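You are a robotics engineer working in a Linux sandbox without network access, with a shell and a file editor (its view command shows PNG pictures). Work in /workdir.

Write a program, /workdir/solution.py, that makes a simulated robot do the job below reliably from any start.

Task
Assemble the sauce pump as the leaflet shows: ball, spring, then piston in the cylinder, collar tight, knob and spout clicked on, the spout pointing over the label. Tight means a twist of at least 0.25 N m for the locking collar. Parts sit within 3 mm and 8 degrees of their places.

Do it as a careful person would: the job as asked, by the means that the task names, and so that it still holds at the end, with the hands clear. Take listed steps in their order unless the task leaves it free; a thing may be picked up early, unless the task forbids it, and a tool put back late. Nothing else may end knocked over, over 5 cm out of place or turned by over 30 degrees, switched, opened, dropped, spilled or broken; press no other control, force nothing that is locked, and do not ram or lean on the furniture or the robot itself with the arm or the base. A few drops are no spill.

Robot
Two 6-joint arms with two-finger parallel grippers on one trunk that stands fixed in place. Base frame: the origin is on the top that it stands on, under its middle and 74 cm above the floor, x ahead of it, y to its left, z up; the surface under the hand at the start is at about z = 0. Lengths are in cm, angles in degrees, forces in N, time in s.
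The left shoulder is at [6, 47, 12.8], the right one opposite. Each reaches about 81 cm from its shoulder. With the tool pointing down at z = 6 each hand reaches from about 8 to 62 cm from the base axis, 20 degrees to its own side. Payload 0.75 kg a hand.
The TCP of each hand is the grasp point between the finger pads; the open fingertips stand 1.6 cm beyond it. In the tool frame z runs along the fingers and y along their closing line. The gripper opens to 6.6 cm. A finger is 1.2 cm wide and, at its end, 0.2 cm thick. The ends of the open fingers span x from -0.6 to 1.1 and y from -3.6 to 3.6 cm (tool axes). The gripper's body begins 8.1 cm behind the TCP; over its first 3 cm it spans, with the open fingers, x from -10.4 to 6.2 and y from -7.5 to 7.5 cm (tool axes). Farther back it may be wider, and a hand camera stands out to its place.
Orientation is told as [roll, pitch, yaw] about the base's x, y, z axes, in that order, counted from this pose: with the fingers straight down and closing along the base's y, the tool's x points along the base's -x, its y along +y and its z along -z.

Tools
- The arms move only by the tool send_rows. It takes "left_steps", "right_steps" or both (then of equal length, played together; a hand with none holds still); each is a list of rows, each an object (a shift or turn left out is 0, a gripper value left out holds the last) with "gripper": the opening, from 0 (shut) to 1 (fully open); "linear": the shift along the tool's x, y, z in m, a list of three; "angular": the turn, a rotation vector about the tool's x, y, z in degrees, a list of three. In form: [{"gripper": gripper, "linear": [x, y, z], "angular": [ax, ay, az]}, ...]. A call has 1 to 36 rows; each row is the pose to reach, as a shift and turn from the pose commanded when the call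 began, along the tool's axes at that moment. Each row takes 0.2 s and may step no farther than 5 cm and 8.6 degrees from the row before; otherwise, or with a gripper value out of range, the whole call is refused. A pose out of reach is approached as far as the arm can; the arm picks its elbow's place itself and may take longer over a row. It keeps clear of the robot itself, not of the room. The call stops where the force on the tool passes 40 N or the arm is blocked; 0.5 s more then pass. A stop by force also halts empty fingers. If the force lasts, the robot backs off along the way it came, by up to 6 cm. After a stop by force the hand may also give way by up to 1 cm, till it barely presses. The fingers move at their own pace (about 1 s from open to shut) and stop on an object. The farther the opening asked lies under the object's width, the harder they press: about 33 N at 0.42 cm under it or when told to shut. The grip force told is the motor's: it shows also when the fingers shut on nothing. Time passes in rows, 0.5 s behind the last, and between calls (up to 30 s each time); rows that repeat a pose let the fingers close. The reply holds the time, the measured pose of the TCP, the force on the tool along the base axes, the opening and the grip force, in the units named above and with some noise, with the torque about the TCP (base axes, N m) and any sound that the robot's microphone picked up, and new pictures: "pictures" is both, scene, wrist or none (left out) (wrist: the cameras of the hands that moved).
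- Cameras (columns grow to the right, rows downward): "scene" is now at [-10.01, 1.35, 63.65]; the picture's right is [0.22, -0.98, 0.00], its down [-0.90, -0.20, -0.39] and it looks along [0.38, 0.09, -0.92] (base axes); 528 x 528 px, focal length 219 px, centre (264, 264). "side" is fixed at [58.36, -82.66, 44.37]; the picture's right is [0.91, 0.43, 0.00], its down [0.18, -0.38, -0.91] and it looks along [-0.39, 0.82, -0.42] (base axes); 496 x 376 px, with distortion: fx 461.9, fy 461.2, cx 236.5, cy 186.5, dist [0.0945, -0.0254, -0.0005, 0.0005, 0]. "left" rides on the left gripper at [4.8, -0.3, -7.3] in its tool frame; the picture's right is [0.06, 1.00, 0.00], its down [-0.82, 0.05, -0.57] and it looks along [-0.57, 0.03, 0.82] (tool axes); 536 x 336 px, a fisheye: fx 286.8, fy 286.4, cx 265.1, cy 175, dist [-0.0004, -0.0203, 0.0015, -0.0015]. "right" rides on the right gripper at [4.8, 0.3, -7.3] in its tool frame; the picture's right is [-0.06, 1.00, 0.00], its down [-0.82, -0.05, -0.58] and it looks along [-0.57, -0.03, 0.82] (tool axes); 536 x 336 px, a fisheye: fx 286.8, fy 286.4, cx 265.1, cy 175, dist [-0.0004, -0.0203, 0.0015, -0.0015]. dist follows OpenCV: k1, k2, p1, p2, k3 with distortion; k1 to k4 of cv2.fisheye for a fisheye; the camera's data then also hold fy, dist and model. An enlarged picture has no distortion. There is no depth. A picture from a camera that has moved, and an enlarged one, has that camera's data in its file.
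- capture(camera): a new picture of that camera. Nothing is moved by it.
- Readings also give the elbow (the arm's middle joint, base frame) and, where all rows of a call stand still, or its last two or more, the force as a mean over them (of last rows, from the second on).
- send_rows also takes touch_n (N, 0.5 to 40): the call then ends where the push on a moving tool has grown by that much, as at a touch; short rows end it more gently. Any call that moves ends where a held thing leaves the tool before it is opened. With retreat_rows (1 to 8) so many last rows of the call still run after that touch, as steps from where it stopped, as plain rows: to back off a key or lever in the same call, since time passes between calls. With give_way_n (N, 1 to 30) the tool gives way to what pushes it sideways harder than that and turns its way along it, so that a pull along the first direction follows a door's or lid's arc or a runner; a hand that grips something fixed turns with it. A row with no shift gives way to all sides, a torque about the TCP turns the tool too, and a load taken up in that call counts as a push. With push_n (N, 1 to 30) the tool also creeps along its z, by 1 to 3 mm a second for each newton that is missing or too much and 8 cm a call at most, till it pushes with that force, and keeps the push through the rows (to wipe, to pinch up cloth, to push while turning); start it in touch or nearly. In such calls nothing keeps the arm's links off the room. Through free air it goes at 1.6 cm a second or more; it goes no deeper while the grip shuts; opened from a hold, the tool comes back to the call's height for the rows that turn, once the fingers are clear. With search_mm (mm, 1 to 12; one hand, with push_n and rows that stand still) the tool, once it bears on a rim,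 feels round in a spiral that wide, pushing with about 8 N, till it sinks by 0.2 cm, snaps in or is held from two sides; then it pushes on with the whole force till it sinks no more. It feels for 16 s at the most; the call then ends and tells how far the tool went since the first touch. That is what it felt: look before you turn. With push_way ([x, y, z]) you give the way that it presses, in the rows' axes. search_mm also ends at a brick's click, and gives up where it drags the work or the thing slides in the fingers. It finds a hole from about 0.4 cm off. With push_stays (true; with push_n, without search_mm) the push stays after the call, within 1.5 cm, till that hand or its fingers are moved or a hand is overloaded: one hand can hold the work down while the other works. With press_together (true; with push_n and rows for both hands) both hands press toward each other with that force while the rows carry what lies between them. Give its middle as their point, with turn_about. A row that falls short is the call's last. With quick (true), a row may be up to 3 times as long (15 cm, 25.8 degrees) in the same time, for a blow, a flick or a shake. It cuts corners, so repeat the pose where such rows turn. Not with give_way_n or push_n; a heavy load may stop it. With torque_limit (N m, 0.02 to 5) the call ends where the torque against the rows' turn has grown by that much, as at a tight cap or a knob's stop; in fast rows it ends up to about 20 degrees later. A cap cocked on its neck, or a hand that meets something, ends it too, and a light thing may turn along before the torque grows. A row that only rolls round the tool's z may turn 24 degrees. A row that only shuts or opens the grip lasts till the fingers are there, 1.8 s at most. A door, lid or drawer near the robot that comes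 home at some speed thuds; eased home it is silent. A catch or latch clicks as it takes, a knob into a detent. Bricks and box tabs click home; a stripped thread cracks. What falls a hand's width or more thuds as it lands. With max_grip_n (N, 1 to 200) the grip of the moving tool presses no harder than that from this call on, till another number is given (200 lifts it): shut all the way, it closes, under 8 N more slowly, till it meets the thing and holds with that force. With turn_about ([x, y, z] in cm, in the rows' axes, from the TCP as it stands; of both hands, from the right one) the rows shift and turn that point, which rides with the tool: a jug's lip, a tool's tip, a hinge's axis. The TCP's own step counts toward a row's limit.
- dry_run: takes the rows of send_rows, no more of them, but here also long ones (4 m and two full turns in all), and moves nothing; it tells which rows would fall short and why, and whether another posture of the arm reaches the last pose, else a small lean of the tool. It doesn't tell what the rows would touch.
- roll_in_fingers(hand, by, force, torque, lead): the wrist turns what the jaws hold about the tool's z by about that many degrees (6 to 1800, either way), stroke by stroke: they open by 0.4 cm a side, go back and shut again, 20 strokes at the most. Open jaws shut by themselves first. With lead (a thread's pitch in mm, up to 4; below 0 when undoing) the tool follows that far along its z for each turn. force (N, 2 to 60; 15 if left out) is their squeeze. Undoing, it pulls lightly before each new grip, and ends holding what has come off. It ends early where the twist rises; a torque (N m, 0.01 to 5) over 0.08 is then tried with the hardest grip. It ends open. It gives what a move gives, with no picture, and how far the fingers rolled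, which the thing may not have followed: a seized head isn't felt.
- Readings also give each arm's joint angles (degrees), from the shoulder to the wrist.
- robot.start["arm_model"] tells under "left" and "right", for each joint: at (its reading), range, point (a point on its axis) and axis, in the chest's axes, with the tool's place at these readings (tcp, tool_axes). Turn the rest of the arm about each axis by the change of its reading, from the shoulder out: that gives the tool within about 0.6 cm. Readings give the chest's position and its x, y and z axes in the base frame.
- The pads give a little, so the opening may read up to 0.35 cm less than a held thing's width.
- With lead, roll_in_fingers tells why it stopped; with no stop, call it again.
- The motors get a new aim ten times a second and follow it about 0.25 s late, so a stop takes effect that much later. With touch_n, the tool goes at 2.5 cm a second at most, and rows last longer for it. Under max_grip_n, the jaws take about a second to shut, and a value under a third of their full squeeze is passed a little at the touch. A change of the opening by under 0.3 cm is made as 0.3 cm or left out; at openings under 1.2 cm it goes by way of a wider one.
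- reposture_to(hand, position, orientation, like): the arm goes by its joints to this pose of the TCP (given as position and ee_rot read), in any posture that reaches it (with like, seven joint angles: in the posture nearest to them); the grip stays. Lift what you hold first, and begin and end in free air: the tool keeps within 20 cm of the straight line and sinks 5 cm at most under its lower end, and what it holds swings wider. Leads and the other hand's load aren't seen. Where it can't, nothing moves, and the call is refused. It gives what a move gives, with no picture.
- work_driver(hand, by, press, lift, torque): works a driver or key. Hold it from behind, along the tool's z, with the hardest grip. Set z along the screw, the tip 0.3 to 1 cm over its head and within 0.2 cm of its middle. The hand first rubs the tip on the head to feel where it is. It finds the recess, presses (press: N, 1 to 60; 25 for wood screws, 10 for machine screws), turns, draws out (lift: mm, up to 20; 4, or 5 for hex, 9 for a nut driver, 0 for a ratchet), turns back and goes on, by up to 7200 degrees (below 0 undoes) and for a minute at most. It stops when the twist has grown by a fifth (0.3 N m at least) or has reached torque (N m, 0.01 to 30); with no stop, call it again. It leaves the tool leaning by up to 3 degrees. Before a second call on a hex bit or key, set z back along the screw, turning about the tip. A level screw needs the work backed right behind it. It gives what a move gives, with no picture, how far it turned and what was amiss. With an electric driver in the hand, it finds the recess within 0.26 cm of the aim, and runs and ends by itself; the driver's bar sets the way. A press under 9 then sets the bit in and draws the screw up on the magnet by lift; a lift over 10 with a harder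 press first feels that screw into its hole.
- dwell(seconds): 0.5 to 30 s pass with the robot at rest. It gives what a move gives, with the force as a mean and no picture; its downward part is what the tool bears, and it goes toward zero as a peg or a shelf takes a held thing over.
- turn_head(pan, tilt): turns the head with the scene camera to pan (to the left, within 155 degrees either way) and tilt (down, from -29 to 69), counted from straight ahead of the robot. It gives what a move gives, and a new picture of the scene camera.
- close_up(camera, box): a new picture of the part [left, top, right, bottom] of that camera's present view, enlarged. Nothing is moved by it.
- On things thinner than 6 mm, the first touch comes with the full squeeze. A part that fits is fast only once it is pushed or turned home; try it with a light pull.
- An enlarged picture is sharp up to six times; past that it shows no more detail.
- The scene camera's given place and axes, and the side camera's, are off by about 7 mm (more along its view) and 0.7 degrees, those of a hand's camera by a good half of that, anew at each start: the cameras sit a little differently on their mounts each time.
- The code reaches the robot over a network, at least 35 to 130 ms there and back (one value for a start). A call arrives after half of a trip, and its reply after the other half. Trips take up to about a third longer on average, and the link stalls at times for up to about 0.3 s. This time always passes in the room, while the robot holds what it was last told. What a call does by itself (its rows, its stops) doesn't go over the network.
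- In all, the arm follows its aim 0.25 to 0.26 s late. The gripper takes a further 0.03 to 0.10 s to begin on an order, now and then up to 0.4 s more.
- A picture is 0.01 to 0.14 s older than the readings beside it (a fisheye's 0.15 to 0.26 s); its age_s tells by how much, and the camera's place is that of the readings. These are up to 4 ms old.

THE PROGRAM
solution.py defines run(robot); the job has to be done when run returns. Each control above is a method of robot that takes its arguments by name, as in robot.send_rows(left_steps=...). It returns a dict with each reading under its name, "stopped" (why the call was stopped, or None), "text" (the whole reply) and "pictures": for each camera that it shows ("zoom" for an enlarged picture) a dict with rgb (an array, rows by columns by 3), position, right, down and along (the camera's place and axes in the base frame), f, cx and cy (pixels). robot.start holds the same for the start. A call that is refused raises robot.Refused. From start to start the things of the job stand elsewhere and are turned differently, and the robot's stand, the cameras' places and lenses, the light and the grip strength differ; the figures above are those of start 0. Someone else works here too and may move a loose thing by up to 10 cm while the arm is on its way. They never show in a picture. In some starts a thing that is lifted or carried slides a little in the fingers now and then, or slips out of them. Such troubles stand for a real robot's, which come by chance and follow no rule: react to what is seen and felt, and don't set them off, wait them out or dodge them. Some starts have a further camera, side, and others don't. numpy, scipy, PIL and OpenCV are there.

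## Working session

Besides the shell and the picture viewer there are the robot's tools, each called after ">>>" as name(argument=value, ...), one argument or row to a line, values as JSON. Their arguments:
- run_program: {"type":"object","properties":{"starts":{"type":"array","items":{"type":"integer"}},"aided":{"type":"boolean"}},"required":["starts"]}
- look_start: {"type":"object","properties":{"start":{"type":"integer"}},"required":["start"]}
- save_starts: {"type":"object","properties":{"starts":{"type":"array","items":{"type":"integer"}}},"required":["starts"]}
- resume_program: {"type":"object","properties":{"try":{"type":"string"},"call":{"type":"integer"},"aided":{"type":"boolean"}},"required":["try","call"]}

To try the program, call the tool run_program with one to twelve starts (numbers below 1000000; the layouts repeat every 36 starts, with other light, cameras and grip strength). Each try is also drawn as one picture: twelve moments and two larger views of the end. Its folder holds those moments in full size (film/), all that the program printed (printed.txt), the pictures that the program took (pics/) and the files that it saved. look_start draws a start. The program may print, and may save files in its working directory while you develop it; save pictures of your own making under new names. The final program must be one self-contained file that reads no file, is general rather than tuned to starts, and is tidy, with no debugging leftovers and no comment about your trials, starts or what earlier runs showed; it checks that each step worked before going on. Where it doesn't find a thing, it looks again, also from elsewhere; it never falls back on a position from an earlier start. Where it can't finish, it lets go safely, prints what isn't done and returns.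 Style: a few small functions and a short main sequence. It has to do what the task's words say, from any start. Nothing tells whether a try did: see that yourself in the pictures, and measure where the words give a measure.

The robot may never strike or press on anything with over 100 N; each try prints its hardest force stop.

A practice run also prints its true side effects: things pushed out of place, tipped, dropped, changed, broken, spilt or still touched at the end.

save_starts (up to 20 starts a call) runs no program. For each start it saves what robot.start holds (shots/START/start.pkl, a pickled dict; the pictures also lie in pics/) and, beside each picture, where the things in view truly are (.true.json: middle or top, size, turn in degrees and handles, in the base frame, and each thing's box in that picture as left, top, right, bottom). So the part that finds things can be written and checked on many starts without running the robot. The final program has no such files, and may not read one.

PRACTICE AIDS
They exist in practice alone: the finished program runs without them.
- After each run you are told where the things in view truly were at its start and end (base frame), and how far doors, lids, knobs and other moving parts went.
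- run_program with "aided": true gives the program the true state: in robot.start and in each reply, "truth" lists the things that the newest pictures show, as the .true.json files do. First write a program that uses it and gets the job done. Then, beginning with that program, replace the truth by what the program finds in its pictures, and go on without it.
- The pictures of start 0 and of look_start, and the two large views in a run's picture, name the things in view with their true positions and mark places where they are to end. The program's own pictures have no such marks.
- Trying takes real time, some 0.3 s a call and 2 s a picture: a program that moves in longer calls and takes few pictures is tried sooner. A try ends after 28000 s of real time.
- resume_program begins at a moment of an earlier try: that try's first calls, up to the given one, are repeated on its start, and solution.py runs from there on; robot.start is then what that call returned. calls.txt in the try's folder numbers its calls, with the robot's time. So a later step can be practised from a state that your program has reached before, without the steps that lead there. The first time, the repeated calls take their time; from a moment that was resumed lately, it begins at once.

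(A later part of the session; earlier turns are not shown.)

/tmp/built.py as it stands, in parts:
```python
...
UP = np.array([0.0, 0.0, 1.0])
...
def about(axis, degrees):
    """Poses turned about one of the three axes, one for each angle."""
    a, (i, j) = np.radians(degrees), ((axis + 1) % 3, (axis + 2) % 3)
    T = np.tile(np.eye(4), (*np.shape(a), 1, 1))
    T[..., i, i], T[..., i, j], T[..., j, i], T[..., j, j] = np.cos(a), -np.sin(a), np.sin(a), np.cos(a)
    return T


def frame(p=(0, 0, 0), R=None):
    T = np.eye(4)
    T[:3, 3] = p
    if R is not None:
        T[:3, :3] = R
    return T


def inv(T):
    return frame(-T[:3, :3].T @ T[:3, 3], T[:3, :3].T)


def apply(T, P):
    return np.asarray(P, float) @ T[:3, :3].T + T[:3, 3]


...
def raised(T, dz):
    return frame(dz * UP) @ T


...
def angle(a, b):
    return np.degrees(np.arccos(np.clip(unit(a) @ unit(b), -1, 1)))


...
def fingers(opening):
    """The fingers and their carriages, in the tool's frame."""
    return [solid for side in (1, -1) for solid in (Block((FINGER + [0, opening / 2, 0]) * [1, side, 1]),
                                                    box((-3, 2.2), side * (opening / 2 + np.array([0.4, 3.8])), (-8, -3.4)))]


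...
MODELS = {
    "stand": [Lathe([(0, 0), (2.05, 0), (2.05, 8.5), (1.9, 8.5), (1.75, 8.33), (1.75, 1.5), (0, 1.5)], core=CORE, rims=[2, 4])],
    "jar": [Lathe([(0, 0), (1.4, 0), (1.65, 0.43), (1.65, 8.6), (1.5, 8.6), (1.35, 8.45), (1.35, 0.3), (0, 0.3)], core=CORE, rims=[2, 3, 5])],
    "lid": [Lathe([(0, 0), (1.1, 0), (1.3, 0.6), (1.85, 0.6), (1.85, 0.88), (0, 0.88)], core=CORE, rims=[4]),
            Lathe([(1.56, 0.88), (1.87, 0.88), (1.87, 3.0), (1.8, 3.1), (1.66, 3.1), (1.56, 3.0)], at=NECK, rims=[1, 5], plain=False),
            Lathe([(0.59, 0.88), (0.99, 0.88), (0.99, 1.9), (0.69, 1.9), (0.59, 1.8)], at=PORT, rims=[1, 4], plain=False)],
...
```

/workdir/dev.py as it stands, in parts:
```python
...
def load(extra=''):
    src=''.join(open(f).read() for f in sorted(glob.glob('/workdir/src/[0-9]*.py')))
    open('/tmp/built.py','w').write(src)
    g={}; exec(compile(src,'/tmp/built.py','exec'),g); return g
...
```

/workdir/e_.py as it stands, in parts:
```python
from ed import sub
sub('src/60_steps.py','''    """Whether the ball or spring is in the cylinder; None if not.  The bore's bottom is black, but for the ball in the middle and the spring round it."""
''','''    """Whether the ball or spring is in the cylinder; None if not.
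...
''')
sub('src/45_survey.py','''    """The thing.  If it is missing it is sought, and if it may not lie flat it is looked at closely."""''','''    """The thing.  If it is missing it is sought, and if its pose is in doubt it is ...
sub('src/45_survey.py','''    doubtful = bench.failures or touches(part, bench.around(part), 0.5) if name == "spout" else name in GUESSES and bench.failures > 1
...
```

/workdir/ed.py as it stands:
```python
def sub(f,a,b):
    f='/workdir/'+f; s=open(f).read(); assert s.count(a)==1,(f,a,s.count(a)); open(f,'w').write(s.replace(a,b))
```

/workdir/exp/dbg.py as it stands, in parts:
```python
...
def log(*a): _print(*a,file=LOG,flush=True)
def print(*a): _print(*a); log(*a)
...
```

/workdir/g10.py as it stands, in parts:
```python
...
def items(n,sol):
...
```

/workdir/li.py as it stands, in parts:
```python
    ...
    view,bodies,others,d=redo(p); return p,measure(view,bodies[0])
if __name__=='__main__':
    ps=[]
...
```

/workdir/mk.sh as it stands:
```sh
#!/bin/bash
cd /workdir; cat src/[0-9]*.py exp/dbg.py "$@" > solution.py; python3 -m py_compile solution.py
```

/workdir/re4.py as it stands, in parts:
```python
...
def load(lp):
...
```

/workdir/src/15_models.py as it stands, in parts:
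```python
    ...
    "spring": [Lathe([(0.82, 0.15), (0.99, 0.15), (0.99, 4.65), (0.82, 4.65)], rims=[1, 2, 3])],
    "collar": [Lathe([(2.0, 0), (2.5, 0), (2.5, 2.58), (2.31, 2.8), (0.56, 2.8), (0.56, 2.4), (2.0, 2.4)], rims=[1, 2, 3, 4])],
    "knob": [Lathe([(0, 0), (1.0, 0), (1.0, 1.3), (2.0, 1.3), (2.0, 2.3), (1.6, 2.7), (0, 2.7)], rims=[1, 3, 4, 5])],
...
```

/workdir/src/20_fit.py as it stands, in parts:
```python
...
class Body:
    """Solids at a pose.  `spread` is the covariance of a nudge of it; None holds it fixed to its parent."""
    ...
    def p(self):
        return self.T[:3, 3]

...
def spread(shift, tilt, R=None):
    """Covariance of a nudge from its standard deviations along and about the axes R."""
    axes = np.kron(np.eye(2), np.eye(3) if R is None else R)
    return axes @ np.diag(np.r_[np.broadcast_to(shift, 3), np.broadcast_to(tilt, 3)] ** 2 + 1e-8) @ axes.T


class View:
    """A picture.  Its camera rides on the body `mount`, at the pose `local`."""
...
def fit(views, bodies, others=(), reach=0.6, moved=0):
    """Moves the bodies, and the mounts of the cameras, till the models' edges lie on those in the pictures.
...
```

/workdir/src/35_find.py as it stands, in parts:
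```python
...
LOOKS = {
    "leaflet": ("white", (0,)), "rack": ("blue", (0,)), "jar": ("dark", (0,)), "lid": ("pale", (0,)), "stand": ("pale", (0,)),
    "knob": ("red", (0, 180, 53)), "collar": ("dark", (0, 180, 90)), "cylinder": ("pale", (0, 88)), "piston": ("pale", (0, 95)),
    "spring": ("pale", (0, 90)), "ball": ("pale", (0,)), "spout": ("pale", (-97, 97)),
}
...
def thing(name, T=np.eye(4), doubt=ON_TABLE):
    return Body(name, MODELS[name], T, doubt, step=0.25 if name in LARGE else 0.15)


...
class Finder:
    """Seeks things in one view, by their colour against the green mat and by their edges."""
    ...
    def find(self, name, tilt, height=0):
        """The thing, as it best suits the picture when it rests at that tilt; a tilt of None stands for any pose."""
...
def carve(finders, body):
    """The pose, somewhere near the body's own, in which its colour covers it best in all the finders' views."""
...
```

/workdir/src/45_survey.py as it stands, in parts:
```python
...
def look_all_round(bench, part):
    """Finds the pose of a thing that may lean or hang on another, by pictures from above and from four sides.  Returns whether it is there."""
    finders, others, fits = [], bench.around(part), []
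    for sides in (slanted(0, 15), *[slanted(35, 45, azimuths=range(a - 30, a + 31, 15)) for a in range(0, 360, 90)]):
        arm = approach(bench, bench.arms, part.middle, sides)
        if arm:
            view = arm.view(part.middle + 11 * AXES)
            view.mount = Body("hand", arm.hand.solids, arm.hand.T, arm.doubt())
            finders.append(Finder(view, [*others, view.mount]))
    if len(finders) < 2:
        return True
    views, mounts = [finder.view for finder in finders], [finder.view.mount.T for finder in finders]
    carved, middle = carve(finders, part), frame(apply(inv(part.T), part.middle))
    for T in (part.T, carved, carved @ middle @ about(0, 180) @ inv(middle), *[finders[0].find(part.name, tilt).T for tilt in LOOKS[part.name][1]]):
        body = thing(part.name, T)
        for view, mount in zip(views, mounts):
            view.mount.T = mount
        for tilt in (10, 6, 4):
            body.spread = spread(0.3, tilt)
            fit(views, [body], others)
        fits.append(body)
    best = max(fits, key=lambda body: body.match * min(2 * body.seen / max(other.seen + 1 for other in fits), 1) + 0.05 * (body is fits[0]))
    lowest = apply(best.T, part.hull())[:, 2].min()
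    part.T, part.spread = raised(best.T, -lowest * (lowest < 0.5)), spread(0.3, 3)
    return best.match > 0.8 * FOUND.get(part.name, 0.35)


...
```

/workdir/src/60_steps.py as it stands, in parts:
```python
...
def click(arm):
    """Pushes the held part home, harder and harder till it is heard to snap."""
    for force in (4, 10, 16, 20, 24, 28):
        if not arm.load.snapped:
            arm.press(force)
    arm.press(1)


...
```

```bash
cd /workdir && python3 - <<'EOF'
import re,glob
for d in sorted(glob.glob('runs/05[3-9]_*')+glob.glob('runs/06[12]_*')):
    try: L=open(d+'/log.txt').read().split('\n')
    except: continue
    out=[];cur=None
    for i,l in enumerate(L):
        m=re.search(r"press \{'push_n': (\d+)\} moved\[(.*?)\] z([\d.]+)",l)
        if m:
            f=int(m.group(1)); dz=float(m.group(2).split()[2]); snap='snap' in L[i-1]
            if f==4: cur=[]; out.append(cur)
            if cur is not None and f>=4: cur.append(f'{f}:{dz:.2f}{"*" if snap else ""}')
            if f==1: cur=None
    print(d[5:],' | '.join(' '.join(c) for c in out))
EOF
```

```text
053_start100 4:-0.01 10:-0.00 16:-0.12* | 4:0.03 10:-0.03 16:-0.37*
053_start101 4:-0.06 10:-0.03 16:-0.12* | 4:-0.11 10:-0.09 16:-0.38*
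053_start102 4:-0.06 10:-0.07 16:-0.11* | 4:-0.01 10:-0.03 16:-0.21*
053_start73 4:0.00 10:-0.02 16:-0.12* | 4:-0.00 10:-0.16*
053_start80 4:-0.05 10:-0.04 16:-0.11* | 4:-0.02 10:-0.01 16:-0.56*
053_start86 4:-0.01 10:-0.03 16:-0.13* | 4:-0.06 10:-0.15 16:-0.43*
053_start94 4:-0.08 10:-0.02 16:-0.12* | 4:-0.01 10:-0.07 16:-0.32*
053_start95 4:-0.03 10:-0.01 16:-0.06* | 4:-0.06 10:-0.02 16:-0.17*
053_start96 4:-0.05 10:-0.01 16:-0.13* | 4:0.01 10:-0.05 16:-0.65*
053_start97 4:-0.13 10:-0.02 16:-0.09* | 4:-0.00 10:-0.02 16:-0.11*
053_start98 4:-0.04 10:-0.03 16:-0.12* | 4:-0.05 10:-0.11*
053_start99 4:-0.04 10:-0.02 16:-0.11* | 4:-0.14 10:-0.17*
054_start103 4:-0.01 10:-0.01 16:-0.11* | 4:-0.06 10:-0.15*
054_start104 4:-0.01 10:-0.02 16:-0.04 20:-0.09* | 4:-0.17 10:-0.09 16:-0.54*
054_start105 4:-0.01 10:-0.03 16:-0.10 20:-0.08* | 4:-0.05 10:-0.02 16:-0.12*
054_start106 4:0.00 10:-0.03 16:-0.10* | 4:-0.01 10:-0.04 16:-0.13*
054_start107 4:-0.03 10:-0.02 16:-0.06* | 4:-0.01 10:-0.11*
054_start108 4:-0.01 10:-0.02 16:-0.12* | 4:-0.02 10:-0.03 16:-0.16*
054_start109 4:-0.01 10:-0.02 16:-0.10* | 4:0.00 10:-0.20*
054_start110 4:-0.00 10:-0.01 16:-0.14* | 4:-0.02 10:-0.13*
054_start111 4:-0.01 10:-0.02 16:-0.13* | 4:-0.02 10:-0.03 16:-0.09*
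054_start112 4:0.00 10:-0.01 16:-0.13* | 4:-0.05 10:-0.06 16:-0.57*
054_start113 4:0.00 10:-0.02 16:-0.11* | 4:0.02 10:-0.09 16:-0.21*
054_start116 4:-0.01 10:-0.03 16:-0.03 20:-0.10* | 4:-0.03 10:-0.05 16:-0.39*
055_start107 4:-0.02 10:-0.04 16:-0.12* | 4:-0.00 10:-0.04 16:-0.19*
055_start114 4:0.00 10:-0.03 16:-0.12* | 4:-0.00 10:-0.05 16:-0.63*
055_start115 4:-0.04 10:-0.01 16:-0.11* | 4:-0.05 10:-0.16*
055_start117 4:-0.00 10:-0.04 16:-0.13* | 4:-0.01 10:-0.04 16:-0.13*
055_start118 4:-0.01 10:-0.00 16:-0.04 20:-0.03 24:-0.13*
055_start119 4:-0.07 10:-0.00 16:-0.10* | 4:-0.06 10:-0.20*
055_start120 4:-0.01 10:-0.05 16:-0.07* | 4:-0.11 10:-0.04 16:-0.48*
055_start121 4:-0.03 10:-0.01 16:-0.10* | 4:-0.01 10:-0.10 16:-0.64*
055_start122 4:-0.01 10:0.00 16:-0.13* | 4:-0.04 10:-0.07 16:-0.24*
055_start123 4:-0.01 10:-0.03 16:-0.11* | 4:0.00 10:-0.02 16:-0.14*
055_start124 4:0.01 10:-0.08 16:-0.02 20:-0.08* | 4:-0.04 10:-0.16*
055_start125 4:-0.00 10:-0.03 16:-0.11* | 4:-0.05 10:-0.06 16:-0.09 20:-0.83*
056_start126 4:0.01 10:-0.03 16:-0.10* | 4:-0.10 10:-0.23*
056_start127 4:-0.01 10:-0.01 16:-0.10* | 4:-0.07 10:-0.05 16:-0.08*
056_start128 4:-0.01 10:-0.06 16:-0.13* | 4:-0.11 10:-0.04 16:-0.16*
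056_start129 4:-0.02 10:-0.02 16:-0.09* | 4:-0.12 10:-0.14*
056_start130 4:0.01 10:-0.03 16:-0.11* | 4:0.00 10:-0.11 16:-0.65*
056_start131 4:-0.01 10:-0.05 16:-0.09* | 4:-0.00 10:-0.13*
056_start135 4:0.00 10:-0.02 16:-0.03 20:-0.13* | 4:-0.13 10:-0.11*
056_start137 4:-0.16 10:-0.04 16:-0.11* | 4:-0.01 10:-0.04 16:-0.42*
056_start142 4:-0.01 10:-0.02 16:-0.11* | 4:-0.01 10:-0.03 16:-0.10*
056_start143 4:-0.03 10:-0.05 16:-0.02 20:-0.09* | 4:-0.01 10:-0.08 16:-0.13*
056_start154 4:-0.02 10:0.01 16:-0.14* | 4:-0.03 10:-0.09 16:-0.56*
056_start159 4:0.01 10:-0.06 16:-0.08* | 4:-0.01 10:-0.11*
057_start159 4:-0.01 10:-0.04 16:-0.01 20:-0.07* | 4:0.02 10:-0.13*
058_start130 4:0.02 10:-0.27*
059_start132 4:0.01 10:-0.03 16:-0.07 20:-0.09* | 4:-0.07 10:-0.04 16:-0.61*
059_start133 4:-0.04 10:-0.03 16:-0.09* | 4:-0.03 10:-0.04 16:-0.20*
059_start134 4:-0.05 10:-0.04 16:-0.10* | 4:-0.07 10:-0.17*
059_start136 4:-0.01 10:-0.07 16:-0.09* | 4:-0.04 10:-0.02 16:-0.11*
059_start138 4:-0.00 10:-0.01 16:-0.03 20:-0.12* | 4:-0.08 10:-0.19 16:-0.52*
059_start139 4:-0.06 10:-0.03 16:-0.12* | 4:-0.01 10:-0.03 16:-0.15*
059_start140 4:-0.03 10:-0.01 16:-0.11* | 4:-0.07 10:-0.06 16:-0.38*
059_start141 4:-0.03 10:-0.04 16:-0.04 20:-0.03 24:-0.10* | 4:-0.03 10:-0.11*
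059_start144 4:-0.06 10:-0.06 16:-0.09* | 4:-0.06 10:-0.07 16:-0.75*
059_start145 4:-0.03 10:-0.03 16:-0.11* | 4:-0.08 10:-0.09 16:-0.50*
059_start146 4:-0.01 10:-0.02 16:-0.13* | 4:-0.03 10:-0.02 16:-0.11*
059_start147 4:-0.05 10:-0.09 16:-0.11* | 4:-0.02 10:-0.04 16:-0.67 20:-0.78*
061_start202 4:-0.07 10:-0.01 16:-0.07* | 4:-0.04 10:-0.14*
061_start206 4:-0.02 10:-0.03 16:-0.11* | 4:-0.04 10:-0.03 16:-0.13*
062_start148 
062_start149 
062_start150 4:0.00 10:-0.03 16:-0.11* | 4:-0.02 10:-0.03 16:-0.12*
062_start151 4:-0.01 10:-0.03 16:-0.09* | 4:0.01 10:-0.08 16:-0.74*
062_start152 
062_start153 4:-0.00 10:-0.03 16:-0.15* | 4:-0.03 10:-0.10 16:-0.56*
062_start155 
062_start170 4:-0.05 10:-0.02 16:-0.11* | 4:-0.03 10:-0.02 16:-0.06 20:-0.37 24:-0.75 28:-0.02 | 4:-0.08 10:-0.03 16:-0.13 20:-0.50 24:-0.83 28:-0.10
```

```bash
cd /workdir && cat > /tmp/e2.py <<'EOF'
from ed import sub
sub('src/60_steps.py', '''    """Pushes the held part home, harder and harder till it is heard to snap."""
    for force in (4, 10, 16, 20, 24, 28):
        if not arm.load.snapped:
''', '''    """Pushes the held part home, harder and harder till it is heard to snap or the fingers slide down on it."""
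    lowest = arm.hand.p[2] - 1.0
    for force in (4, 10, 16, 20, 24, 28):
        if not arm.load.snapped and arm.hand.p[2] > lowest:
''')
sub('src/45_survey.py', '''    for T in (part.T, carved, carved @ middle @ about(0, 180) @ inv(middle), *[finders[0].find(part.name, tilt).T for tilt in LOOKS[part.name][1]]):
        body = thing(part.name, T)
''', '''    guesses = [raised(part.T, dz) for dz in (0, 2, 4)] + [carved, carved @ middle @ about(0, 180) @ inv(middle)]
    for T in guesses + [finders[0].find(part.name, tilt).T for tilt in LOOKS[part.name][1]]:
        body = thing(part.name, T)
''')
sub('src/45_survey.py', '''spread(0.3, 3)
    return best.match''', '''spread([0.3, 0.3, 0.12 if lowest < 0.5 else 0.3], 3)
    return best.match''')
EOF
python3 /tmp/e2.py; sed -n 120,200p exp/dbg.py; ls runs/062_start155/round*; ls runs/062_start149/round*; ls *.py
```

```text
        SKIP.extend(pickle.load(open(RESUME,'rb'))['done']); Bench=type('B',(),{'__new__':lambda c,r: restore(r,RESUME),'rest':_Bench.rest})
    try: _run(robot)
    except Exception: print(traceback.format_exc(limit=-4))
    robot.capture(camera='scene'); tr=robot.truth
    if 'stand' in tr:
        S=frame([*tr['stand']['centre'][:2],0],turn(z=tr['stand']['yaw'])); out=[]
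        for n,c in dict(jar=(0,0,5.7),lid=(0,0,10.9),cylinder=(0,1.8,8.2),ball=(0,1.8,4),spring=(0,1.8,7.6),piston=(0,1.8,13.9),collar=(0,1.8,12.8),knob=(0,1.8,18.1),spout=(0,-6.5,13.5)).items():
            if n in tr:
                d=apply(inv(S),tr[n]['centre'])-c; y=wrap(tr[n]['yaw']-tr['stand']['yaw'],180 if n=='jar' else 360)*(n in('jar','lid','spout')); t=tr[n]['tilt']*(n!='ball')
                if np.linalg.norm(d)>0.25 or abs(y)>3 or t>2: out.append(f'{n}{d.round(1)}y{y:.0f}t{t}')
        log('FINAL',*out)
_lar=look_all_round; _carve=carve
def carve(finders,body):
    LAST['finders']=finders; KEEP['f']=finders; KEEP['m']=[f.view.mount.T.copy() for f in finders]; return _carve(finders,body)
KEEP={}
def look_all_round(bench,part):
    KEEP.clear(); T0=part.T.copy(); pre=strip(bench,False); r=_lar(bench,part); tr=bench.robot.truth; n=bench.robot.n
    if KEEP:
        vs=[]
        for f,m in zip(KEEP['f'],KEEP['m']):
            pic=dict(f.view.picture); pic['rgb']=cv2.imencode('.jpg',f.view.rgb,[1,97])[1]; vs.append(dict(pic=pic,T=m,doubt=f.view.mount.spread,local=f.view.local,w=bench.arms[0].width))
        pickle.dump(dict(pre=pre,name=part.name,views=vs,truth=dict(tr)),open(f'round{n:03d}.pkl','wb'))
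    log(f'  all_round #{n} {part.name} {r} views {len(KEEP.get("f",[]))}',f'{centre(part)-tr[part.name]["centre"]}t{angle(part.T[:3,2],UP):.0f}/{tr[part.name]["tilt"]}' if part.name in tr else '')
    return r
runs/062_start155/round346.pkl
runs/062_start155/round375.pkl
runs/062_start155/round501.pkl
runs/062_start155/round526.pkl
runs/062_start149/round1043.pkl
runs/062_start149/round1065.pkl
runs/062_start149/round185.pkl
runs/062_start149/round245.pkl
runs/062_start149/round272.pkl
runs/062_start149/round340.pkl
runs/062_start149/round368.pkl
runs/062_start149/round392.pkl
runs/062_start149/round413.pkl
runs/062_start149/round489.pkl
runs/062_start149/round512.pkl
runs/062_start149/round532.pkl
runs/062_start149/round561.pkl
runs/062_start149/round630.pkl
runs/062_start149/round652.pkl
runs/062_start149/round673.pkl
runs/062_start149/round701.pkl
runs/062_start149/round771.pkl
runs/062_start149/round803.pkl
runs/062_start149/round828.pkl
runs/062_start149/round897.pkl
runs/062_start149/round920.pkl
runs/062_start149/round940.pkl
runs/062_start149/round970.pkl
bl.py
ck.py
dev.py
dry.py
e_.py
ed.py
fake.py
feas.py
g1.py
g10.py
g11.py
g2.py
g3.py
g4.py
g5.py
g6.py
g7.py
g8.py
g9.py
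geofit.py
h2.py
helix.py
lf.py
lf2.py
lf3.py
lg.py
li.py
lib0.py
lid.py
mont.py
mos.py
mstat.py
odd.py
odd2.py
odd3.py
p1.py
p2.py
p3.py
p4.py
p5.py
p6.py
plotlay.py
raw.py
re2.py
re3.py
re4.py
re5.py
re6.py
re6s.py
relook.py
rims.py
rims2.py
s118.py
sc.py
shifts.py
solution.py
sp.py
spst.py
sum.py
sv1.py
sv2.py
sv3.py
svstat.py
t1.py
t206.py
t_.py
tf.py
tr.py
```

```bash
cd /workdir && cat dev.py | head -30; cat > lar.py <<'EOF'
import sys,pickle,glob,os
src=''.join(open(f).read() for f in sorted(glob.glob('/workdir/src/[0-9]*.py')))
exec(src)
np.set_printoptions(precision=2,suppress=True,linewidth=200)
HALF=dict(leaflet=13.2,stand=4.25,jar=4.3,lid=1.55,cylinder=5.4,ball=0.8,spring=2.4,piston=3.9,collar=1.4,knob=1.35)
def centre(b): return apply(b.T,(0,-2.9,3.25) if b.name=='spout' else (0,0,HALF.get(b.name,0)))
def replay(f,verbose=True):
    d=pickle.load(open(f,'rb')); th={n:Body(n,MODELS[n],T,sp,step=st) for n,(T,sp,par,st) in d['pre']['things'].items()}
    for n,(T,sp,par,st) in d['pre']['things'].items(): th[n].parent=th.get(par)
    part=th.get(d['name'])
    if part is None:
        part=thing(d['name'],frame(d['truth'][d['name']]['centre']))
    others=[b for b in th.values() if b is not part]; finders=[];fits=[]
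    for v in d['views']:
        pic=dict(v['pic']); pic['rgb']=cv2.imdecode(pic['rgb'],1)
        view=View(pic,Body('hand',fingers(v['w']),v['T'],v['doubt']),v['local']); finders.append(Finder(view,[*others,view.mount]))
    views, mounts = [finder.view for finder in finders], [finder.view.mount.T for finder in finders]
    carved, middle = carve(finders, part), frame(apply(inv(part.T), part.middle))
    guesses = [raised(part.T, dz) for dz in (0, 2, 4)] + [carved, carved @ middle @ about(0, 180) @ inv(middle)]
    for T in guesses + [finders[0].find(part.name, tilt).T for tilt in LOOKS[part.name][1]]:
        body = thing(part.name, T)
        for view, mount in zip(views, mounts): view.mount.T = mount
        for tilt in (10, 6, 4):
            body.spread = spread(0.3, tilt); fit(views, [body], others)
        fits.append(body)
    key=lambda body: body.match * min(2 * body.seen / max(other.seen + 1 for other in fits), 1) + 0.05 * (body is fits[0])
    tr=d['truth'].get(part.name); best=max(fits,key=key)
    print(f,part.name,'tilt',tr and tr['tilt'],' '.join(f"{'*' if b is best else ''}{key(b):.2f}/{np.linalg.norm(centre(b)-tr['centre']) if tr else -1:.1f}/t{angle(b.T[:3,2],UP):.0f}" for b in fits),flush=True)
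if __name__=='__main__':
    if os.environ.get('RIMS'): MODELS['collar'][0].rims=eval(os.environ['RIMS'])
    for f in sys.argv[1:]: replay(f)
EOF
python3 - <<'EOF'
import pickle,glob
for f in sorted(glob.glob('/workdir/runs/0[56]*/round*.pkl')):
    d=pickle.load(open(f,'rb'))
    if d['name'] in('collar','cylinder'): print(f[9:],d['name'],d['name'] in d['pre']['things'],d['truth'].get(d['name'],{}).get('tilt'),d['truth'].get(d['name'],{}).get('centre'))
EOF
```

```text
import glob,pickle,json,sys,os
def load(extra=''):
    src=''.join(open(f).read() for f in sorted(glob.glob('/workdir/src/[0-9]*.py')))
    open('/tmp/built.py','w').write(src)
    g={}; exec(compile(src,'/tmp/built.py','exec'),g); return g
globals().update({k:v for k,v in load().items() if not k.startswith('__')})
from PIL import Image
NAMES={'sauce pump stand':'stand','sauce jar':'jar','pump lid':'lid','pump cylinder':'cylinder','valve ball':'ball','pump spring':'spring','pump piston':'piston','locking collar':'collar','plunger knob':'knob','pump spout':'spout','leaflet':'leaflet'}
def camT(pic):
    R=np.column_stack([pic['right'],pic['down'],pic['along']]); u,s,vt=np.linalg.svd(R)
    return frame(pic['position'],u@vt)
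def fitted(view,bodies,others=(),size=320,step=None,margin=0.08):
    U=[view.trace(b,[*bodies,*others],step)[1] for b in bodies]; A=np.vstack(U)
    if not len(A): return cv2.resize(view.rgb,(size,size))
    c=(A.min(0)+A.max(0))/2; k=size/(np.ptp(A,axis=0).max()*(1+2*margin)+6)
    M=np.array([[k,0,size/2-k*c[0]],[0,k,size/2-k*c[1]]]); im=cv2.warpAffine(view.rgb,M,(size,size),flags=cv2.INTER_CUBIC)
    for j,uv in enumerate(U):
        for u in uv*k+M[:,2]: cv2.circle(im,tuple(np.rint(u*16).astype(int).tolist()),6,[(255,0,255),(255,255,0),(0,255,255),(255,128,0)][j%4],-1,cv2.LINE_AA,4)
    return im
def overlay(view,bodies,others=(),scale=1,crop=False,step=None):
    im=cv2.resize(view.rgb,None,fx=scale,fy=scale,interpolation=cv2.INTER_CUBIC); U=[]
    for b in bodies:
        P,uv,n=view.trace(b,[*bodies,*others],step); U.append(uv)
        for u in (uv+0.5)*scale-0.5: cv2.circle(im,tuple(np.rint(u*16).astype(int).tolist()),12,(255,0,255),-1,cv2.LINE_AA,4)
    if crop and len(np.vstack(U)):
        U=np.vstack(U); a=np.maximum((U.min(0)-12)*scale,0).astype(int); b=((U.max(0)+12)*scale).astype(int); im=im[a[1]:b[1],a[0]:b[0]]
    return im
def tile(ims,cols=3,size=None,out='/workdir/v.png',labels=None):
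    if size: ims=[cv2.resize(i,None,fx=size/max(i.shape[:2]),fy=size/max(i.shape[:2]),interpolation=cv2.INTER_AREA if max(i.shape[:2])>size else cv2.INTER_CUBIC) for i in ims]
    h=max(i.shape[0] for i in ims); w=max(i.shape[1] for i in ims); rows=(len(ims)+cols-1)//cols
runs/056_start127/round243.pkl cylinder True 0 [19.4, -44.8, 5.4]
runs/062_start149/round1043.pkl cylinder False 90 [23.0, 3.5, 13.8]
runs/062_start149/round1065.pkl cylinder False 90 [23.0, 3.5, 13.8]
runs/062_start149/round185.pkl cylinder True 0 [40.1, -22.4, 5.4]
runs/062_start149/round245.pkl cylinder True 90 [23.1, 3.5, 13.8]
runs/062_start149/round272.pkl cylinder False 90 [23.1, 3.5, 13.8]
runs/062_start149/round340.pkl cylinder True 90 [23.1, 3.5, 13.8]
runs/062_start149/round368.pkl cylinder False 90 [23.1, 3.5, 13.8]
runs/062_start149/round392.pkl cylinder False 90 [23.1, 3.5, 13.8]
runs/062_start149/round413.pkl cylinder False 90 [23.1, 3.5, 13.8]
runs/062_start149/round489.pkl cylinder False 90 [23.1, 3.5, 13.8]
runs/062_start149/round512.pkl cylinder True 90 [23.0, 3.5, 13.8]
runs/062_start149/round532.pkl cylinder False 90 [23.0, 3.5, 13.8]
runs/062_start149/round561.pkl cylinder False 90 [23.0, 3.5, 13.8]
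runs/062_start149/round630.pkl cylinder False 90 [23.0, 3.5, 13.8]
runs/062_start149/round652.pkl cylinder False 90 [23.0, 3.5, 13.8]
runs/062_start149/round673.pkl cylinder False 90 [23.0, 3.5, 13.8]
runs/062_start149/round701.pkl cylinder False 90 [23.0, 3.5, 13.8]
runs/062_start149/round771.pkl cylinder False 90 [23.0, 3.5, 13.8]
runs/062_start149/round803.pkl cylinder False 90 [23.0, 3.5, 13.8]
runs/062_start149/round828.pkl cylinder False 90 [23.0, 3.5, 13.8]
runs/062_start149/round897.pkl cylinder False 90 [23.0, 3.5, 13.8]
runs/062_start149/round920.pkl cylinder True 90 [23.0, 3.5, 13.8]
runs/062_start149/round940.pkl cylinder False 90 [23.0, 3.5, 13.8]
runs/062_start149/round970.pkl cylinder False 90 [23.0, 3.5, 13.8]
runs/062_start150/round656.pkl collar False 0 [22.7, 7.1, 11.7]
runs/062_start150/round681.pkl collar True 0 [22.7, 7.1, 11.7]
runs/062_start151/round211.pkl cylinder True 85 [21.5, -2.5, 12.1]
runs/062_start151/round238.pkl cylinder False 85 [21.5, -2.5, 12.1]
runs/062_start152/round210.pkl cylinder True 88 [1.8, 32.0, 1.6]
runs/062_start152/round237.pkl cylinder True 88 [1.8, 32.0, 1.6]
runs/062_start152/round264.pkl cylinder True 88 [1.8, 32.0, 1.6]
runs/062_start152/round291.pkl cylinder True 88 [1.7, 32.0, 1.6]
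runs/062_start152/round317.pkl cylinder True 88 [1.7, 32.0, 1.6]
runs/062_start152/round344.pkl cylinder True 87 [1.7, 32.0, 1.6]
runs/062_start152/round371.pkl cylinder True 87 [1.7, 32.0, 1.6]
runs/062_start155/round501.pkl collar False 15 [26.2, -5.1, 12.3]
runs/062_start155/round526.pkl collar True 15 [26.2, -5.1, 12.3]
runs/062_start170/round205.pkl cylinder True 69 [36.6, 8.9, 7.3]
runs/062_start170/round228.pkl cylinder False 88 [38.9, 6.5, 1.6]
```

```bash
cd /workdir && export OMP_NUM_THREADS=1; (for r in "[1,2,3,4]" "[0,1,2,3,4]" ; do echo RIMS $r; RIMS=$r python3 lar.py runs/062_start155/round5*.pkl runs/062_start150/round681.pkl; done > /tmp/a.txt 2>&1 &
for r in "[0,1,2,3,4,5]" "[0,1,2,3,4,5,6]" ; do echo RIMS $r; RIMS=$r python3 lar.py runs/062_start155/round5*.pkl runs/062_start150/round681.pkl; done > /tmp/b.txt 2>&1; wait); cat /tmp/a.txt /tmp/b.txt; time python3 lar.py runs/062_start149/round{245,340,512}.pkl
```

```text
RIMS [1,2,3,4]
runs/062_start155/round501.pkl collar tilt 15 *0.53/0.7/t13 0.16/3.2/t7 0.15/5.1/t3 0.07/13.7/t91 0.08/13.6/t87 0.10/20.3/t2 0.08/20.1/t171 0.12/20.2/t90
runs/062_start155/round526.pkl collar tilt 15 *0.73/0.4/t165 0.63/0.2/t165 0.18/3.6/t167 0.11/14.2/t83 0.10/13.9/t97 0.11/15.4/t11 0.10/14.5/t177 0.18/13.9/t89
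runs/062_start150/round681.pkl collar tilt 0 *0.68/1.3/t1 0.34/1.3/t1 0.15/3.6/t6 0.10/9.7/t94 0.09/9.4/t88 0.14/17.1/t15 0.14/17.7/t170 0.19/17.7/t93
RIMS [0,1,2,3,4]
runs/062_start155/round501.pkl collar tilt 15 *0.63/0.2/t15 0.17/2.9/t5 0.15/5.1/t3 0.08/13.8/t82 0.08/13.6/t88 0.09/20.4/t5 0.10/20.0/t173 0.19/20.5/t106
runs/062_start155/round526.pkl collar tilt 15 *0.55/0.5/t165 0.46/0.2/t166 0.17/3.4/t170 0.09/14.2/t83 0.10/13.9/t97 0.11/15.5/t11 0.16/14.3/t170 0.22/13.8/t89
runs/062_start150/round681.pkl collar tilt 0 *0.68/1.3/t1 0.37/1.2/t0 0.15/3.8/t8 0.11/9.4/t100 0.09/9.4/t88 0.13/17.0/t11 0.14/16.6/t175 0.18/16.6/t97
RIMS [0,1,2,3,4,5]
runs/062_start155/round501.pkl collar tilt 15 *0.62/0.4/t14 0.17/3.4/t5 0.16/5.5/t2 0.08/13.8/t82 0.07/13.8/t100 0.09/20.5/t5 0.09/20.1/t168 0.12/19.4/t87
runs/062_start155/round526.pkl collar tilt 15 *0.53/0.5/t165 0.41/0.2/t166 0.14/3.4/t165 0.09/14.2/t83 0.10/13.9/t97 0.15/13.9/t4 0.13/14.8/t168 0.22/14.9/t89
runs/062_start150/round681.pkl collar tilt 0 *0.67/1.3/t0 0.36/1.1/t0 0.14/3.7/t7 0.10/9.6/t98 0.10/9.4/t83 0.13/16.9/t9 0.11/17.5/t178 0.16/16.8/t88
RIMS [0,1,2,3,4,5,6]
runs/062_start155/round501.pkl collar tilt 15 *0.62/0.4/t14 0.17/3.4/t5 0.16/5.5/t2 0.08/13.7/t82 0.07/13.8/t100 0.09/20.5/t5 0.11/19.8/t172 0.10/13.5/t91
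runs/062_start155/round526.pkl collar tilt 15 *0.48/0.5/t165 0.27/0.9/t172 0.17/3.5/t166 0.09/14.1/t83 0.09/13.9/t97 0.15/13.9/t4 0.14/14.6/t174 0.22/14.1/t89
runs/062_start150/round681.pkl collar tilt 0 *0.67/1.3/t0 0.36/1.1/t0 0.14/3.7/t7 0.09/9.4/t93 0.10/9.4/t83 0.13/16.9/t9 0.11/17.5/t177 0.13/17.0/t90
runs/062_start149/round245.pkl cylinder tilt 90 *0.12/14.7/t91 0.07/12.8/t84 0.10/11.3/t88 0.04/9.5/t98 0.09/9.3/t86 0.11/14.1/t3 0.08/16.6/t88
runs/062_start149/round340.pkl cylinder tilt 90 *0.13/14.9/t90 0.08/12.8/t87 0.09/11.6/t88 0.02/9.5/t90 0.06/9.1/t85 0.08/16.2/t2 0.07/24.7/t85
runs/062_start149/round512.pkl cylinder tilt 90 *0.12/19.5/t87 0.08/18.4/t89 0.09/17.4/t88 0.02/18.5/t101 0.03/18.5/t74 0.11/16.5/t5 0.09/18.9/t88
real	0m27.864s
user	0m27.537s
sys	0m0.316s
```

```bash
cd /workdir && cat > /tmp/e3.py <<'EOF'
from ed import sub
sub('src/15_models.py', '''(0.56, 2.4), (2.0, 2.4)], rims=[1, 2, 3, 4])]''', '''(0.56, 2.4), (2.0, 2.4)], rims=range(6))]''')
sub('src/45_survey.py', '''    guesses = [raised(part.T, dz) for dz in (0, 2, 4)] + [carved, carved @ middle @ about(0, 180) @ inv(middle)]
''', '''    guesses = [raised(part.T, dz) for dz in (0, 2, 4)] + [carved] + [T @ middle @ about(0, 180) @ inv(middle) for T in (part.T, carved)]
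''')
sub('lar.py', '''[carved, carved @ middle @ about(0, 180) @ inv(middle)]''', '''[carved] + [T @ middle @ about(0, 180) @ inv(middle) for T in (part.T, carved)]''')
sub('lar.py', '''frame(d['truth'][d['name']]['centre']))''', '''d.get('T0',frame(d['truth'][d['name']]['centre'])))''')
sub('exp/dbg.py', '''views=vs,truth=dict(tr))''', '''views=vs,truth=dict(tr),T0=T0)''')
EOF
python3 /tmp/e3.py; export OMP_NUM_THREADS=1; python3 lar.py runs/062_start155/round526.pkl runs/062_start150/round681.pkl; cat sv2.py | head -40
```

```text
runs/062_start155/round526.pkl collar tilt 15 0.53/0.5/t165 0.41/0.2/t166 0.14/3.4/t165 0.09/14.2/t83 *0.67/0.3/t15 0.10/13.9/t97 0.15/13.9/t4 0.13/14.8/t168 0.22/14.9/t89
runs/062_start150/round681.pkl collar tilt 0 *0.67/1.3/t0 0.36/1.1/t0 0.14/3.7/t7 0.10/9.6/t98 0.46/1.3/t179 0.10/9.4/t83 0.13/16.9/t9 0.11/17.5/t178 0.16/16.8/t88
# replay the first survey of runs:  sv2.py run...
from fake import *
class Replay:
    Refused=RuntimeError
    def __init__(s,run):
        s.start=pickle.load(open(f'/workdir/shots/{int(run.split("start")[1])%36}/start.pkl','rb')); fs=sorted(glob.glob(f'runs/{run}/pics/*.png'))
        k=next(i for i,f in enumerate(fs) if 'scene' in f and not os.path.basename(f).startswith('000')); s.scene=loadpic(fs[k]); s.tiles=[loadpic(f) for f in fs[k+1:k+9]]; s.k=0
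    def turn_head(s,**k): return dict(pictures=dict(scene=s.scene))
    def close_up(s,**k): s.k+=1; return dict(pictures=dict(zoom=s.tiles[(s.k-1)%8]))
def bench_of(run):
    b=Bench(Replay(run)); b.rest=lambda: None
    for a in b.arms: a.place(a.chain(np.array([25.0*a.side,-10,95,0,95,0]))[2])
    return b
def centre(b): return apply(b.T,(0,-2.9,3.25) if b.name=='spout' else (0,0,HALF.get(b.name,0)))
def report(b,run):
    T=truths(int(run.split('start')[1])); E={n:(centre(x)-T[n]['centre'])[:2] for n,x in b.things.items() if n in T}; med=np.median(list(E.values()),0); o=''
    for n in LOOKS:
        if n not in b.things: o+=f'{n}:NONE '; continue
        e=np.linalg.norm(E[n]-med) if n in E else 0
        o+=f'{n[:3]}{b[n].score:.2f}'+'*'*bool(leans(b[n]))+(f'(E{e:.1f})' if e>1.5 else '')+' '
    x=b['lid']; y=Finder(overview(b),[o for o in b.around(x)]); s=[y.rate('lid',x.T@about(2,a),ON_TABLE).score for a in (0,180)]
    return o+f'flip{(s[0]-s[1])/s[0]:.2f}'+' WRONGWAY'*int(abs(wrap(yaw_of(x.T)-T['lid']['yaw']))>90)
def one(run):
    b=bench_of(run); t0=time.process_time(); survey(b); print(run,f'{time.process_time()-t0:.0f}s',report(b,run),flush=True)
    v=overview(b); return overlay(v,list(b.things.values()),scale=1)
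if __name__=='__main__':
    from multiprocessing import Pool
    ims=Pool(2).map(one,sys.argv[1:],1)
    if len(ims)<3: tile(ims,1,1400)
```

```bash
cd /workdir && export OMP_NUM_THREADS=1; time python3 sv2.py $(cd runs; ls -d 060_* 062_start148 062_start170) 2>&1 | tail -20; ./mk.sh
```

```text
060_start200 36s lea0.63 rac0.91 jar0.64 lid0.74 sta0.42 kno0.77 col0.69 cyl0.64 pis0.65 spr0.45 bal0.49 spo0.40 flip0.16
060_start201 36s lea0.62 rac0.80 jar0.62 lid0.74 sta0.46 kno0.75 col0.73 cyl0.73 pis0.73 spr0.63 bal0.38 spo0.39 flip0.17
060_start202 16s lea0.66 rac0.66 jar0.67 lid0.75 sta0.51 kno0.74 col0.73 cyl0.66 pis0.67 spr0.75 bal0.54 spo0.60 flip0.21
060_start203 40s lea0.60 rac0.81 jar0.51 lid0.73 sta0.41 kno0.74 col0.66 cyl0.67 pis0.73 spr0.71 bal0.52 spo0.41 flip0.22
060_start204 34s lea0.66 rac0.83 jar0.68 lid0.77 sta0.39 kno0.78 col0.69 cyl0.70 pis0.73 spr0.72 bal0.54 spo0.44 flip0.17
060_start205 16s lea0.64 rac0.54 jar0.53 lid0.69 sta0.50 kno0.75 col0.70 cyl0.65 pis0.59 spr0.67 bal0.47 spo0.51 flip0.20
060_start206 16s lea0.57 rac0.79 jar0.42 lid0.75 sta0.54 kno0.74 col0.67 cyl0.61 pis0.62 spr0.33 bal0.42 spo0.62 flip0.20
060_start208 15s lea0.64 rac0.85 jar0.59 lid0.76 sta0.54 kno0.76 col0.73 cyl0.75 pis0.65 spr0.56 bal0.45 spo0.50 flip0.18
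060_start207 31s lea0.62 rac0.88 jar0.70 lid0.79 sta0.36 kno0.73 col0.70 cyl0.68 pis0.75 spr0.61 bal0.58 spo0.37 flip0.26
060_start209 15s lea0.62 rac0.85 jar0.67 lid0.75 sta0.46 kno0.74 col0.71 cyl0.68 pis0.51 spr0.68 bal0.58 spo0.48 flip0.17
060_start210 32s lea0.48 rac0.84 jar0.61 lid0.73 sta0.50 kno0.79 col0.73 cyl0.72 pis0.64 spr0.68 bal0.41 spo0.45 flip0.21
060_start211 33s lea0.58 rac0.84 jar0.58 lid0.81 sta0.56 kno0.78 col0.71 cyl0.83 pis0.64 spr0.49 bal0.56 spo0.44 flip0.20
062_start148 17s lea0.66 rac0.81 jar0.56 lid0.74 sta0.51 kno0.68 col0.68 cyl0.76 pis0.65 spr0.73 bal0.45 spo0.52 flip0.19
062_start170 16s lea0.56 rac0.84 jar0.52 lid0.76 sta0.40 kno0.76 col0.63 cyl0.64 pis0.68 spr0.52 bal0.47 spo0.59 flip0.20
real	3m7.298s
user	6m0.077s
sys	0m1.744s
```

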